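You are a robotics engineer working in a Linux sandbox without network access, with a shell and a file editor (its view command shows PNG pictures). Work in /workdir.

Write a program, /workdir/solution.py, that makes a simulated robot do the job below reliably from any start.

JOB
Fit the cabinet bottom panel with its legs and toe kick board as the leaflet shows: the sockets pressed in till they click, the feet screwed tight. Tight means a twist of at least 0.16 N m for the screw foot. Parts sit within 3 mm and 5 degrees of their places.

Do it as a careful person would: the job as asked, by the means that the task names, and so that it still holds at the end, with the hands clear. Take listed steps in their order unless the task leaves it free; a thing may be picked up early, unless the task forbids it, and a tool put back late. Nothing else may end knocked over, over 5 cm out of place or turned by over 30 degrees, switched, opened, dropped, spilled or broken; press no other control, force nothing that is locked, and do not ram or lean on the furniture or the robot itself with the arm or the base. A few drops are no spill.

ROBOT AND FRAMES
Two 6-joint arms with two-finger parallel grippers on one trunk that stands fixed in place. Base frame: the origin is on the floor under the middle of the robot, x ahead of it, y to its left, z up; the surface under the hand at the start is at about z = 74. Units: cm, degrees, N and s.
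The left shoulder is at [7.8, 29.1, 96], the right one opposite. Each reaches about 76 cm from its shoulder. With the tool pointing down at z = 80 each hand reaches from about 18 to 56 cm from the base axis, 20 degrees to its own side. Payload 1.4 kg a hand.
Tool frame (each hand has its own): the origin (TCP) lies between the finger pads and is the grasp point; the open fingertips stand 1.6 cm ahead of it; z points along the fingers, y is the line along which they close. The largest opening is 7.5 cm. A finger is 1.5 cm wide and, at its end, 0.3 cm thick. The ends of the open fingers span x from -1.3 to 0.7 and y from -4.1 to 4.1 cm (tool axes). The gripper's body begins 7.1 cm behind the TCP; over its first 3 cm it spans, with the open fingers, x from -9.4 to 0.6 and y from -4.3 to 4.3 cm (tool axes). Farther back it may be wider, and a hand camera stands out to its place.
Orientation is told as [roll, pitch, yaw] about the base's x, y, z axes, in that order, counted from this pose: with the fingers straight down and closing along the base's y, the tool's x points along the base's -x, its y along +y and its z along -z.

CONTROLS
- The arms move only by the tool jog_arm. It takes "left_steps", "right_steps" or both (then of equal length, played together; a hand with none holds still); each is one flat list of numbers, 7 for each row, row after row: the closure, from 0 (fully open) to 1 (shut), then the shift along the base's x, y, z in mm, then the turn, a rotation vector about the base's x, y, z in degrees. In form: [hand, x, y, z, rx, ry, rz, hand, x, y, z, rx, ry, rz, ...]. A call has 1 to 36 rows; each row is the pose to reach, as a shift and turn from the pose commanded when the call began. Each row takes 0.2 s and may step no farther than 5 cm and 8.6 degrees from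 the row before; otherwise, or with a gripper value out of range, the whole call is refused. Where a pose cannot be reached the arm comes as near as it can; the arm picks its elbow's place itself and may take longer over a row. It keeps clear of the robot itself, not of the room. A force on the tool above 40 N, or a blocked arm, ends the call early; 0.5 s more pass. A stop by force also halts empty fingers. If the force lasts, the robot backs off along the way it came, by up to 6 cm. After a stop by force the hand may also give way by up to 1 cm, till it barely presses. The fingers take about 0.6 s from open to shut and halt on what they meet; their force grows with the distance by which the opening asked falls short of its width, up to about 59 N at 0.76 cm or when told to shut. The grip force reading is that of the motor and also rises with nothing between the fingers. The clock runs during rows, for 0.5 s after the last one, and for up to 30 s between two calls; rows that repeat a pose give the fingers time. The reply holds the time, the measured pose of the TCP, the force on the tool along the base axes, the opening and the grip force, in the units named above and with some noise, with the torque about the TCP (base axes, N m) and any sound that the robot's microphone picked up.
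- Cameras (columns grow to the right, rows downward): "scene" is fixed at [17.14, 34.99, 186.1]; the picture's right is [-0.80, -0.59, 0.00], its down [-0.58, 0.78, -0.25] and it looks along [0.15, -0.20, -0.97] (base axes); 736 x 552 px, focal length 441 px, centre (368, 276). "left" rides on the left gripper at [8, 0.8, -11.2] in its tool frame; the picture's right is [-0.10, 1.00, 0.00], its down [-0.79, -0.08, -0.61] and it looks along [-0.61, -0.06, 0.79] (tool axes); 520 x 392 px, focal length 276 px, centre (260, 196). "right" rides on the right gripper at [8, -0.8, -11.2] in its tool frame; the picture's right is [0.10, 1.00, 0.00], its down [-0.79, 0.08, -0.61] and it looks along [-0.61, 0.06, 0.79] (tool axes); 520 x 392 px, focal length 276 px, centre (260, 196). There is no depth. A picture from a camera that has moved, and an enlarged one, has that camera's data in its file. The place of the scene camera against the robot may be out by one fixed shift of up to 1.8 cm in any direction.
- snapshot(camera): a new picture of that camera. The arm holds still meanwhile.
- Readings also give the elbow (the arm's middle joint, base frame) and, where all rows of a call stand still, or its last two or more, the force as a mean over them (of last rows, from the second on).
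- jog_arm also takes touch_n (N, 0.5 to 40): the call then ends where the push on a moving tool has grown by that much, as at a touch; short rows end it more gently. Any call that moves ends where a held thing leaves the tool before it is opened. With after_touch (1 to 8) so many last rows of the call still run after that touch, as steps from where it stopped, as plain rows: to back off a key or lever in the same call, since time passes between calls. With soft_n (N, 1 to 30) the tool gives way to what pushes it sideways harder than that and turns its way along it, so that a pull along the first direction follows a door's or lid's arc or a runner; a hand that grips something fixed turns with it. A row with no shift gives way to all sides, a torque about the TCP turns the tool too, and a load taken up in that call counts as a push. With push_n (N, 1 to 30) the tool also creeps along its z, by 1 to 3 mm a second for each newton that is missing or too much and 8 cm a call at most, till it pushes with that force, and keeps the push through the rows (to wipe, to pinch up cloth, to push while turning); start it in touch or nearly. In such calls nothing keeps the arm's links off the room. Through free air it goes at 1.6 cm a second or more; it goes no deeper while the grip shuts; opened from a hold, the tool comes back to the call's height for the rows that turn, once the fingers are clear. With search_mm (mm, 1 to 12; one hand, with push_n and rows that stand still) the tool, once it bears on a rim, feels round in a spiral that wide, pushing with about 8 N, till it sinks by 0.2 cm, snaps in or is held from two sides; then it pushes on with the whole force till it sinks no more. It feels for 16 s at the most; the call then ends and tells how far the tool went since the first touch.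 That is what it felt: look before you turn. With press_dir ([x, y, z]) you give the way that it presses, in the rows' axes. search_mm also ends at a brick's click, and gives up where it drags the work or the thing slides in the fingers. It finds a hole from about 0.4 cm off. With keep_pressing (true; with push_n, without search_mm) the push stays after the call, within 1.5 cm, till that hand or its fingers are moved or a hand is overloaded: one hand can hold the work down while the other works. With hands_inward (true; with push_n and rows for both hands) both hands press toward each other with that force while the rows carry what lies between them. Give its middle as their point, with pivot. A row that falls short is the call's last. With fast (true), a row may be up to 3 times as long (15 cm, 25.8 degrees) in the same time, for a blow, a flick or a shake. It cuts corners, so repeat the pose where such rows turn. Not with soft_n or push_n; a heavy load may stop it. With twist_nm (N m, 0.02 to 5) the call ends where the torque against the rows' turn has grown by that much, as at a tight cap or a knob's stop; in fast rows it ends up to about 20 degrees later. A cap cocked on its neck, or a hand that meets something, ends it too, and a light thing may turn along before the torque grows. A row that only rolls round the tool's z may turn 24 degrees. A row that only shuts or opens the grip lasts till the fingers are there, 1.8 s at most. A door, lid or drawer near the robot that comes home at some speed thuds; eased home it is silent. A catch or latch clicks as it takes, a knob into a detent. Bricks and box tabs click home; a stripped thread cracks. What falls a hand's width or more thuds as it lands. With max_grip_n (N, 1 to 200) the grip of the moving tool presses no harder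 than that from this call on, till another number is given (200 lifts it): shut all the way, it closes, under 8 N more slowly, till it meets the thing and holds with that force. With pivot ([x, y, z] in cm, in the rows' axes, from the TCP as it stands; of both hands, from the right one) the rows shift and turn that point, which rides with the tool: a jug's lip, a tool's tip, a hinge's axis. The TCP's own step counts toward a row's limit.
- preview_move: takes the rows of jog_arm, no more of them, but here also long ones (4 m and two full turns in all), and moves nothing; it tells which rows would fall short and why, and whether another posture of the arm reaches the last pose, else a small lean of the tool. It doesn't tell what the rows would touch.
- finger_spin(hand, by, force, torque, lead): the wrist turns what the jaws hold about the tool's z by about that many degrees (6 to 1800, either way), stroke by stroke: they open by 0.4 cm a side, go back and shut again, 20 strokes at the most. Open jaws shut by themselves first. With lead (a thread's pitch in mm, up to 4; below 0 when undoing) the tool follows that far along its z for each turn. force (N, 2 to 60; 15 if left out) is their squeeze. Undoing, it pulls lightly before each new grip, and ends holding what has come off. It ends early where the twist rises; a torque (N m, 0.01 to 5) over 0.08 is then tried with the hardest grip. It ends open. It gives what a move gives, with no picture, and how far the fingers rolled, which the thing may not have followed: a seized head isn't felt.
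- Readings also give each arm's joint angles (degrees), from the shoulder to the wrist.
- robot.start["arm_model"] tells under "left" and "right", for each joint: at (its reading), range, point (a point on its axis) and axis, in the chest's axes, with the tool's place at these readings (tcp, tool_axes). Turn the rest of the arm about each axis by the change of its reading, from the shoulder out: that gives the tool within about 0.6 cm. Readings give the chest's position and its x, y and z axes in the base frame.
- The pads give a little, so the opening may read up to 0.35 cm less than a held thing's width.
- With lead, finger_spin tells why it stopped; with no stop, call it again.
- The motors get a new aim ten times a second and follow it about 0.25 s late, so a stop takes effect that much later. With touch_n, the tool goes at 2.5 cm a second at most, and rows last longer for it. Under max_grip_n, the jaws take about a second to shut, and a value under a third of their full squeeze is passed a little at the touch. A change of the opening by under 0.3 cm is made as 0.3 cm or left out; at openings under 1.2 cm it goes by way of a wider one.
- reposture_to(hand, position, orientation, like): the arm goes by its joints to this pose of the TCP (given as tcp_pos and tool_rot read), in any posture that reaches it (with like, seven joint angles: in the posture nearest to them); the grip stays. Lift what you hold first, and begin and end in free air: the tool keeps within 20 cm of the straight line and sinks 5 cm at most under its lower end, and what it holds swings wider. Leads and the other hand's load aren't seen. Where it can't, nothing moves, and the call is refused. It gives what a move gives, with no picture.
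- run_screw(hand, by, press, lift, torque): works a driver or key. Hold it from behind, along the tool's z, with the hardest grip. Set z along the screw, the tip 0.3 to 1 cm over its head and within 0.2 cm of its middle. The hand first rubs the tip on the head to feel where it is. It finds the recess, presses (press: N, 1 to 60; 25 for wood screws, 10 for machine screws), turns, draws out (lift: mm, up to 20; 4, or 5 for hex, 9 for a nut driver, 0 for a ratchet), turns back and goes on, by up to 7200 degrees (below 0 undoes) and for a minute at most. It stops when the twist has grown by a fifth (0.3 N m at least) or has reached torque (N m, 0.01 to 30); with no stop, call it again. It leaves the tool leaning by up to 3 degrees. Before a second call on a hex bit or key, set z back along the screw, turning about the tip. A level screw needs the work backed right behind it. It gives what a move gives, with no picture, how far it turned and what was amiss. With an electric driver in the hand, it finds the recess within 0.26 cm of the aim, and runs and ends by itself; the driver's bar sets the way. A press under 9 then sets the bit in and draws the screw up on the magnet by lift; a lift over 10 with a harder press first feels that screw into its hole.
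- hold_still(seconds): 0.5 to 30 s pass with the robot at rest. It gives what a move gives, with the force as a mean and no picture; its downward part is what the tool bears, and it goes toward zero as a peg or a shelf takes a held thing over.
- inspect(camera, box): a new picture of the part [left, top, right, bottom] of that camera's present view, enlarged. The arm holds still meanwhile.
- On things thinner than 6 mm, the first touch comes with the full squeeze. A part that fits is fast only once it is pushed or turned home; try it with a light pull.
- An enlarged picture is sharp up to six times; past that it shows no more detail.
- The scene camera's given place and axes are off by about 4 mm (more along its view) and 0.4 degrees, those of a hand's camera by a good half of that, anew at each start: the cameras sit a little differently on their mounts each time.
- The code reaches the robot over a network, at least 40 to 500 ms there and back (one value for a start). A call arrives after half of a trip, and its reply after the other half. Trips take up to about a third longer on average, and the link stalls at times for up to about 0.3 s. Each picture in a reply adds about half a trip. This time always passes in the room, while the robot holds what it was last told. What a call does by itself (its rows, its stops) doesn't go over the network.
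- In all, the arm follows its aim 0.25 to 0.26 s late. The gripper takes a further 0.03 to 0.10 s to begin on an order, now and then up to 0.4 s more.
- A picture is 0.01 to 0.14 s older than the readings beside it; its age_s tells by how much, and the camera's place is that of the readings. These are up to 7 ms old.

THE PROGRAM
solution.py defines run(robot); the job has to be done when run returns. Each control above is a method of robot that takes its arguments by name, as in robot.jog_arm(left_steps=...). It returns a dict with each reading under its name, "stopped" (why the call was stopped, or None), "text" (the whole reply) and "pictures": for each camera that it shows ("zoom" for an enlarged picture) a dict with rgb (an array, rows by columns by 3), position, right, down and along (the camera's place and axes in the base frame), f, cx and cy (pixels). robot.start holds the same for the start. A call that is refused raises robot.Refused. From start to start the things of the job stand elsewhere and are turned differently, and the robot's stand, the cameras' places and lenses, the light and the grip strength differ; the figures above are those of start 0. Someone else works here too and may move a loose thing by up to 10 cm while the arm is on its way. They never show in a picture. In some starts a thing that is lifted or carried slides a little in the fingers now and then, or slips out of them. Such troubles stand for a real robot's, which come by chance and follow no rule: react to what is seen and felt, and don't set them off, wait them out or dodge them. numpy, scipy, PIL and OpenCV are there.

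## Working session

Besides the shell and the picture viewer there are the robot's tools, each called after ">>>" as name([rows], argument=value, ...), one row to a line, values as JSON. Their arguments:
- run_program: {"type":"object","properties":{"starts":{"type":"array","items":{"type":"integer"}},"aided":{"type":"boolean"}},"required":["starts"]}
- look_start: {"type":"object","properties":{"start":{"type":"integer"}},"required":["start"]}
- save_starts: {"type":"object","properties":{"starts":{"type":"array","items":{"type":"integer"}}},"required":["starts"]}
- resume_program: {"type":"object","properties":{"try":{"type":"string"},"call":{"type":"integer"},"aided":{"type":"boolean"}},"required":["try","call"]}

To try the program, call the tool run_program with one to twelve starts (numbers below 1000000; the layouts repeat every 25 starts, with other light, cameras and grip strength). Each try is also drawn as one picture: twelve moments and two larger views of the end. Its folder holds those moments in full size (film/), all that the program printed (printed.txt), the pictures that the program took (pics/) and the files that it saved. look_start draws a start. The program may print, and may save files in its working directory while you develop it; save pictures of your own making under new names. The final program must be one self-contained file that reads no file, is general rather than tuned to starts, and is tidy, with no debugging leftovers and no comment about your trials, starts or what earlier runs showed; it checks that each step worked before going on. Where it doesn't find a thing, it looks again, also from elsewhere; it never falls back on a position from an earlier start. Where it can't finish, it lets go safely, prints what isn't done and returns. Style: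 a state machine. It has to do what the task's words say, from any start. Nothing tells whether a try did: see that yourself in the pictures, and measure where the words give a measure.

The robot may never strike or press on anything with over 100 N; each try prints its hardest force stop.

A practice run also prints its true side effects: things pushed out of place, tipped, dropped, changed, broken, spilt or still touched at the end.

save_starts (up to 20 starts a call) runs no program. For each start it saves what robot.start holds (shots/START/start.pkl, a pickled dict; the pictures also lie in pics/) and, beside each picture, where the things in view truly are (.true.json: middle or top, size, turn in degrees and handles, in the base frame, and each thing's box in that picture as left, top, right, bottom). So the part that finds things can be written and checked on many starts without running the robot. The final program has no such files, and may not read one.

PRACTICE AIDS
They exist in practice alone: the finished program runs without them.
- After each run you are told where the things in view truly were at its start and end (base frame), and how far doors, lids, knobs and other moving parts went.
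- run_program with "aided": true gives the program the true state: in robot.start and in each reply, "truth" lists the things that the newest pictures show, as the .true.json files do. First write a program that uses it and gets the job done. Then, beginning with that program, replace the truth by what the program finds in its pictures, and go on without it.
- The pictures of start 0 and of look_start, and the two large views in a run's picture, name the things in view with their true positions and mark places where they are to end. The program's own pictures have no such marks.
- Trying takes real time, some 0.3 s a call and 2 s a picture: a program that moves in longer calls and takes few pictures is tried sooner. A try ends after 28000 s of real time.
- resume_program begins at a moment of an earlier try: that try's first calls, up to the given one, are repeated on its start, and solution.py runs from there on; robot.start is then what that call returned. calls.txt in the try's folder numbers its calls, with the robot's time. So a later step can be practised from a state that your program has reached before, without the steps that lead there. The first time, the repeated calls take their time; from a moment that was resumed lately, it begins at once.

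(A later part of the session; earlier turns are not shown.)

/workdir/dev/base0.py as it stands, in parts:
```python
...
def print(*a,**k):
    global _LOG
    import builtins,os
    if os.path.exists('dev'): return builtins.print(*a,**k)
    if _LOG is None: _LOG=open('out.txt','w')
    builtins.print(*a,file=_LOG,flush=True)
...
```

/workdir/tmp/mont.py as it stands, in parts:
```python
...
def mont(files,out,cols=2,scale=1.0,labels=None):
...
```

View /workdir/tmp/a.png

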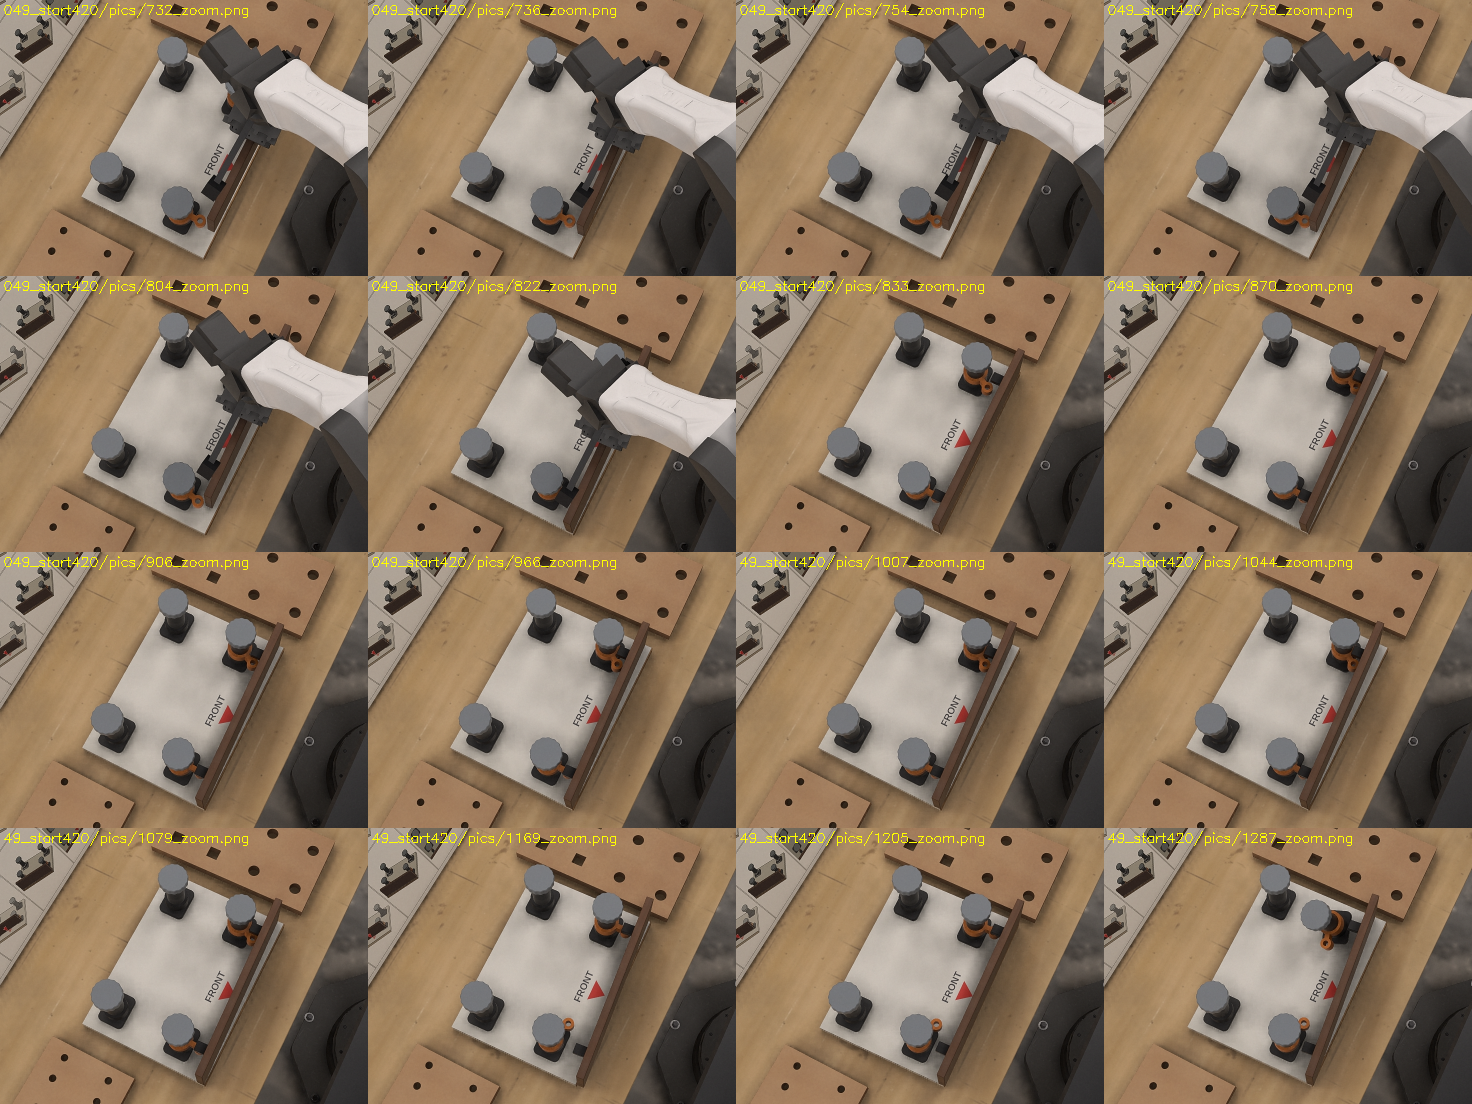

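View /workdir/tmp/b.png

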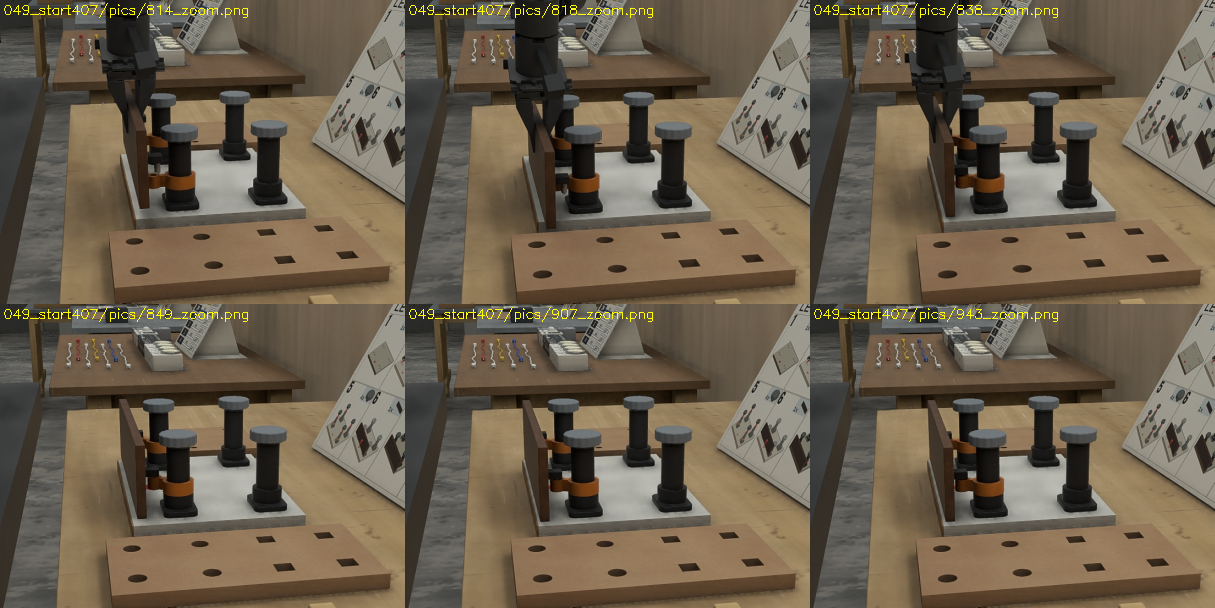

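```bash
cd /workdir; python - <<'EOF'
import cv2,sys
sys.path.insert(0,'tmp'); from mont import mont
P='runs/049_start420/pics/'
names=['732_zoom','736_zoom','754_zoom','779_zoom','804_zoom','822_zoom','833_zoom','841_zoom','845_zoom','863_zoom','870_zoom','906_zoom']
mont([cv2.imread(P+n+'.png')[40:540,270:640] for n in names],'tmp/a.png',6,0.72,names)
names=['710_right','712_right','723_right','726_left','836_left','873_left']
mont([P+n+'.png' for n in names],'tmp/b.png',3,0.9,names)
EOF
python - <<'EOF'
import numpy as np
# front right leg, front left leg, rear right, rear left, board, board yaw, clip yaws (from the run's true end positions)
R={410:((39.85,-.6),(39.9,20.45),(51.7,-.6),(51.7,20.35),(35.2,9.9),-90,(-89,-88)),
411:((34.7,9.4),(34.85,30.4),(46.5,9.3),(46.65,30.3),(30.3,20.0),-90,(-90,-90)),
415:((39.5,4.3),(39.4,25.3),(51.3,4.4),(51.2,25.4),(34.8,14.8),-90,(-90,-89)),
416:((39.65,4.6),(39.9,25.6),(51.5,4.5),(51.7,25.4),(35.1,15.1),-91,(-90,-89)),
418:((39.55,-5.8),(39.75,15.2),(51.4,-5.85),(51.5,15.1),(35.0,4.8),-91,(-92,-90)),
404:((35.0,9.5),(35.05,30.5),(46.8,9.5),(46.85,30.5),(30.4,20.1),-90,(-90,-89)),
405:((44.5,-20.2),(44.5,.7),(56.3,-20.25),(56.3,.8),(39.8,-9.7),-90,(-90,-90)),
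407:((35.2,-.55),(35.0,20.5),(47.0,-.4),(46.8,20.6),(30.4,9.7),-90,(-87,-86)),
417:((35.0,-.8),(34.6,20.2),(46.8,-.6),(46.45,20.4),(30.3,9.6),-89,(-90,-89)),
419:((34.3,20.0),(35.05,40.9),(46.1,19.6),(46.85,40.55),(30.2,30.6),-91,(-92,-93)),
423:((35.05,-.6),(35.0,20.4),(46.8,-.6),(46.8,20.4),(30.4,9.8),-90,(-89,-89))}
for s,(a,b,c,d,B,by,cl) in R.items():
    a,b,c,d,B=map(np.array,(a,b,c,d,B)); v=(b-a+d-c); ang=np.arctan2(-v[0],v[1]); ex=np.array([np.cos(ang),np.sin(ang)]); ey=np.array([-ex[1],ex[0]])
    off=B-((a+b+c+d)/4-(5.9+4.55)*ex)
    print(s,'board off mm: across %.1f along %.1f'%(10*off@ex,10*off@ey),'turn %.1f'%(by+90-np.degrees(ang)),'clips',[round(k+90-np.degrees(ang),1) for k in cl])
EOF
```

```text
410 board off mm: across -1.4 along -0.1 turn 0.1 clips [np.float64(1.1), np.float64(2.1)]
411 board off mm: across 0.7 along 0.8 turn 0.4 clips [np.float64(0.4), np.float64(0.4)]
415 board off mm: across -1.0 along 0.0 turn -0.3 clips [np.float64(-0.3), np.float64(0.7)]
416 board off mm: across -1.4 along -0.4 turn -0.4 clips [np.float64(0.6), np.float64(1.6)]
418 board off mm: across -1.0 along 0.6 turn -0.6 clips [np.float64(-1.6), np.float64(0.4)]
404 board off mm: across -0.8 along 0.7 turn 0.1 clips [np.float64(0.1), np.float64(1.1)]
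405 board off mm: across -1.5 along 0.4 turn 0.0 clips [np.float64(0.0), np.float64(0.0)]
407 board off mm: across -1.5 along -2.4 turn -0.5 clips [np.float64(2.5), np.float64(3.5)]
417 board off mm: across 0.4 along -0.1 turn -0.0 clips [np.float64(-1.0), np.float64(-0.0)]
419 board off mm: across 0.7 along -0.3 turn 1.1 clips [np.float64(0.1), np.float64(-0.9)]
423 board off mm: across -0.6 along -0.9 turn -0.1 clips [np.float64(0.9), np.float64(0.9)]
```

View /workdir/tmp/a.png

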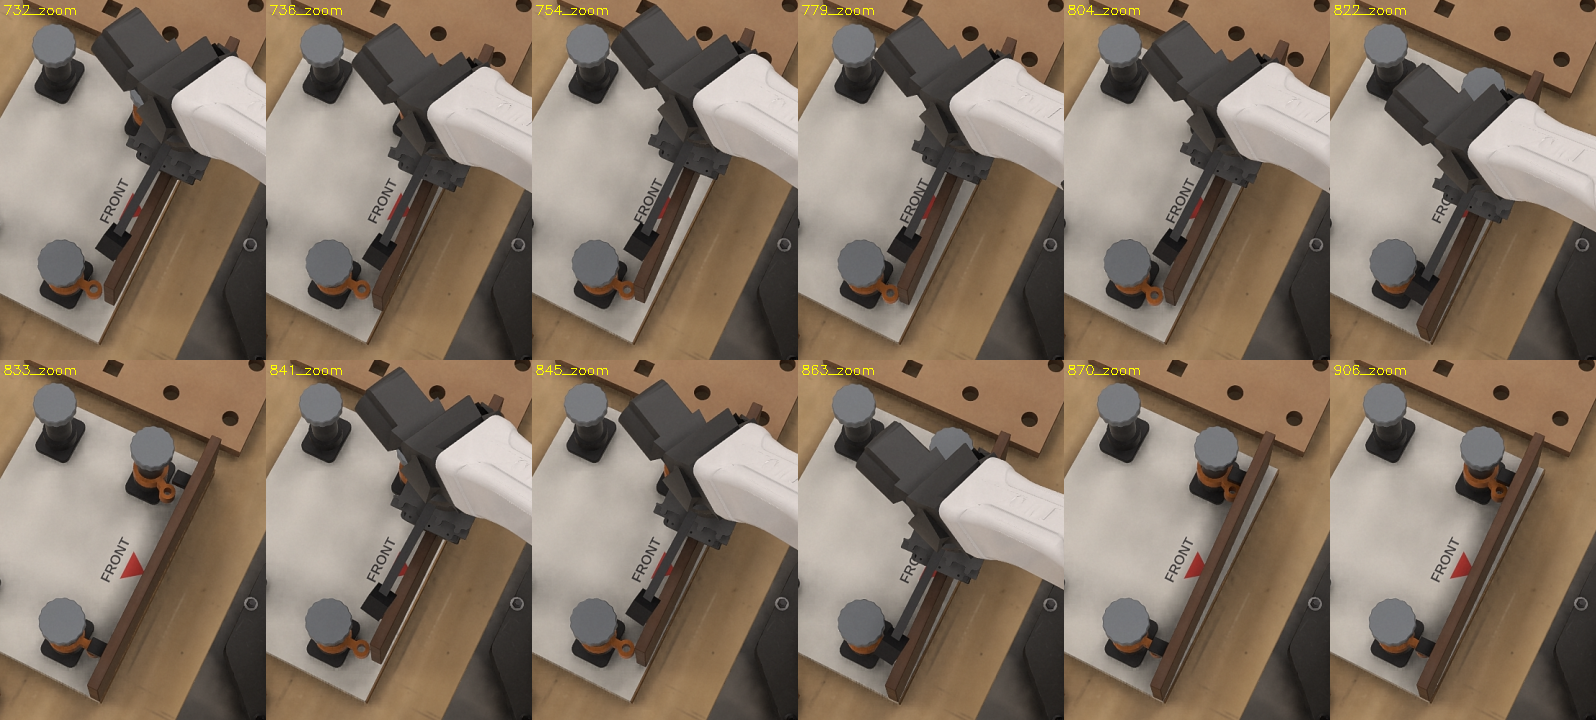

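View /workdir/tmp/b.png

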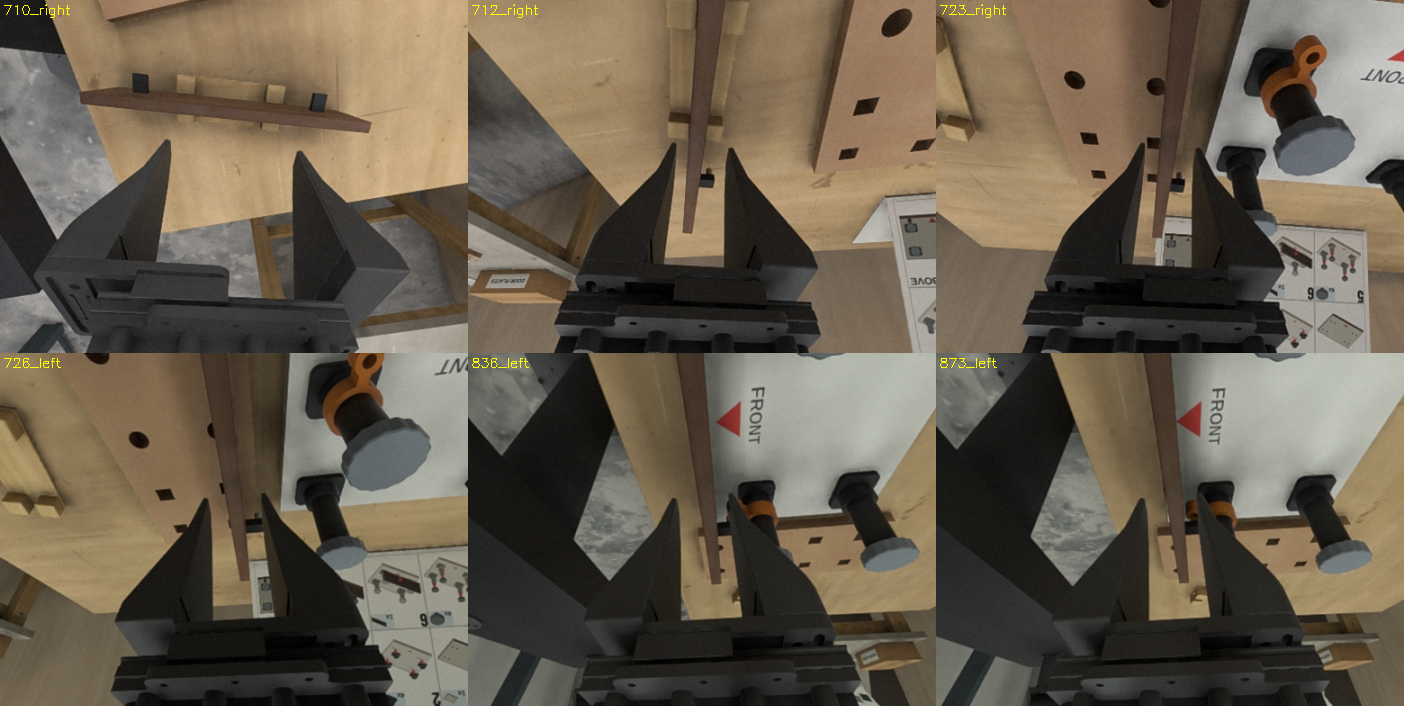

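```bash
cd /workdir; for d in runs/048_* runs/049_*; do echo "$d $(stat -c %y $d/solution.py | cut -c12-19) $(ls -tr --time-style=+%T -l $d/pics | sed -n 2p | awk '{print $6}') $(stat -c %y $d/film.png | cut -c12-19) $(wc -l < $d/calls.txt)"; done; cmp solution.py runs/049_start420/solution.py && echo "solution.py is the tested file"; grep -c "== VERIFY_BOARD" runs/04[278]_*/out.txt | tr '\n' ' '
```

```text
runs/048_start325 02:42:10 00:00:00 00:00:00 989
runs/048_start326 02:41:03 00:00:00 00:00:00 693
runs/048_start327 02:42:16 00:00:00 00:00:00 798
runs/048_start328 02:41:39 00:00:00 00:00:00 809
runs/048_start331 02:42:15 00:00:00 00:00:00 725
runs/048_start333 02:41:38 00:00:00 00:00:00 723
runs/048_start334 02:42:15 00:00:00 00:00:00 734
runs/048_start337 02:41:41 00:00:00 00:00:00 837
runs/048_start338 02:41:40 00:00:00 00:00:00 670
runs/048_start339 02:41:03 00:00:00 00:00:00 710
runs/048_start346 02:41:03 00:00:00 00:00:00 705
runs/048_start347 02:41:03 00:00:00 00:00:00 788
runs/049_start404 04:04:36 00:00:00 00:00:00 728
runs/049_start405 04:05:19 00:00:00 00:00:00 815
runs/049_start407 04:04:35 00:00:00 00:00:00 1598
runs/049_start410 04:05:18 00:00:00 00:00:00 717
runs/049_start411 04:05:14 00:00:00 00:00:00 747
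runs/049_start415 04:05:11 00:00:00 00:00:00 681
runs/049_start416 04:03:50 00:00:00 00:00:00 682
runs/049_start417 04:04:37 00:00:00 00:00:00 769
runs/049_start418 04:03:50 00:00:00 00:00:00 665
runs/049_start419 04:03:50 00:00:00 00:00:00 734
runs/049_start420 04:04:33 00:00:00 00:00:00 2357
runs/049_start423 04:03:50 00:00:00 00:00:00 701
solution.py is the tested file
runs/042_start200/out.txt:2 runs/042_start201/out.txt:1 runs/042_start203/out.txt:2 runs/042_start205/out.txt:0 runs/042_start207/out.txt:0 runs/042_start209/out.txt:1 runs/042_start210/out.txt:1 runs/042_start211/out.txt:1 runs/042_start215/out.txt:1 runs/042_start216/out.txt:1 runs/042_start217/out.txt:0 runs/042_start218/out.txt:1 runs/047_start302/out.txt:1 runs/047_start304/out.txt:1 runs/047_start305/out.txt:2 runs/047_start307/out.txt:1 runs/047_start312/out.txt:0 runs/047_start317/out.txt:1 runs/047_start319/out.txt:2 runs/047_start320/out.txt:1 runs/047_start321/out.txt:1 runs/047_start322/out.txt:1 runs/047_start323/out.txt:1 runs/047_start324/out.txt:1 runs/048_start325/out.txt:1 runs/048_start326/out.txt:1 runs/048_start327/out.txt:2 runs/048_start328/out.txt:1 runs/048_start331/out.txt:1 runs/048_start333/out.txt:1 runs/048_start334/out.txt:2 runs/048_start337/out.txt:2 runs/048_start338/out.txt:1 runs/048_start339/out.txt:1 runs/048_start346/out.txt:1 runs/048_start347/out.txt:1 
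```

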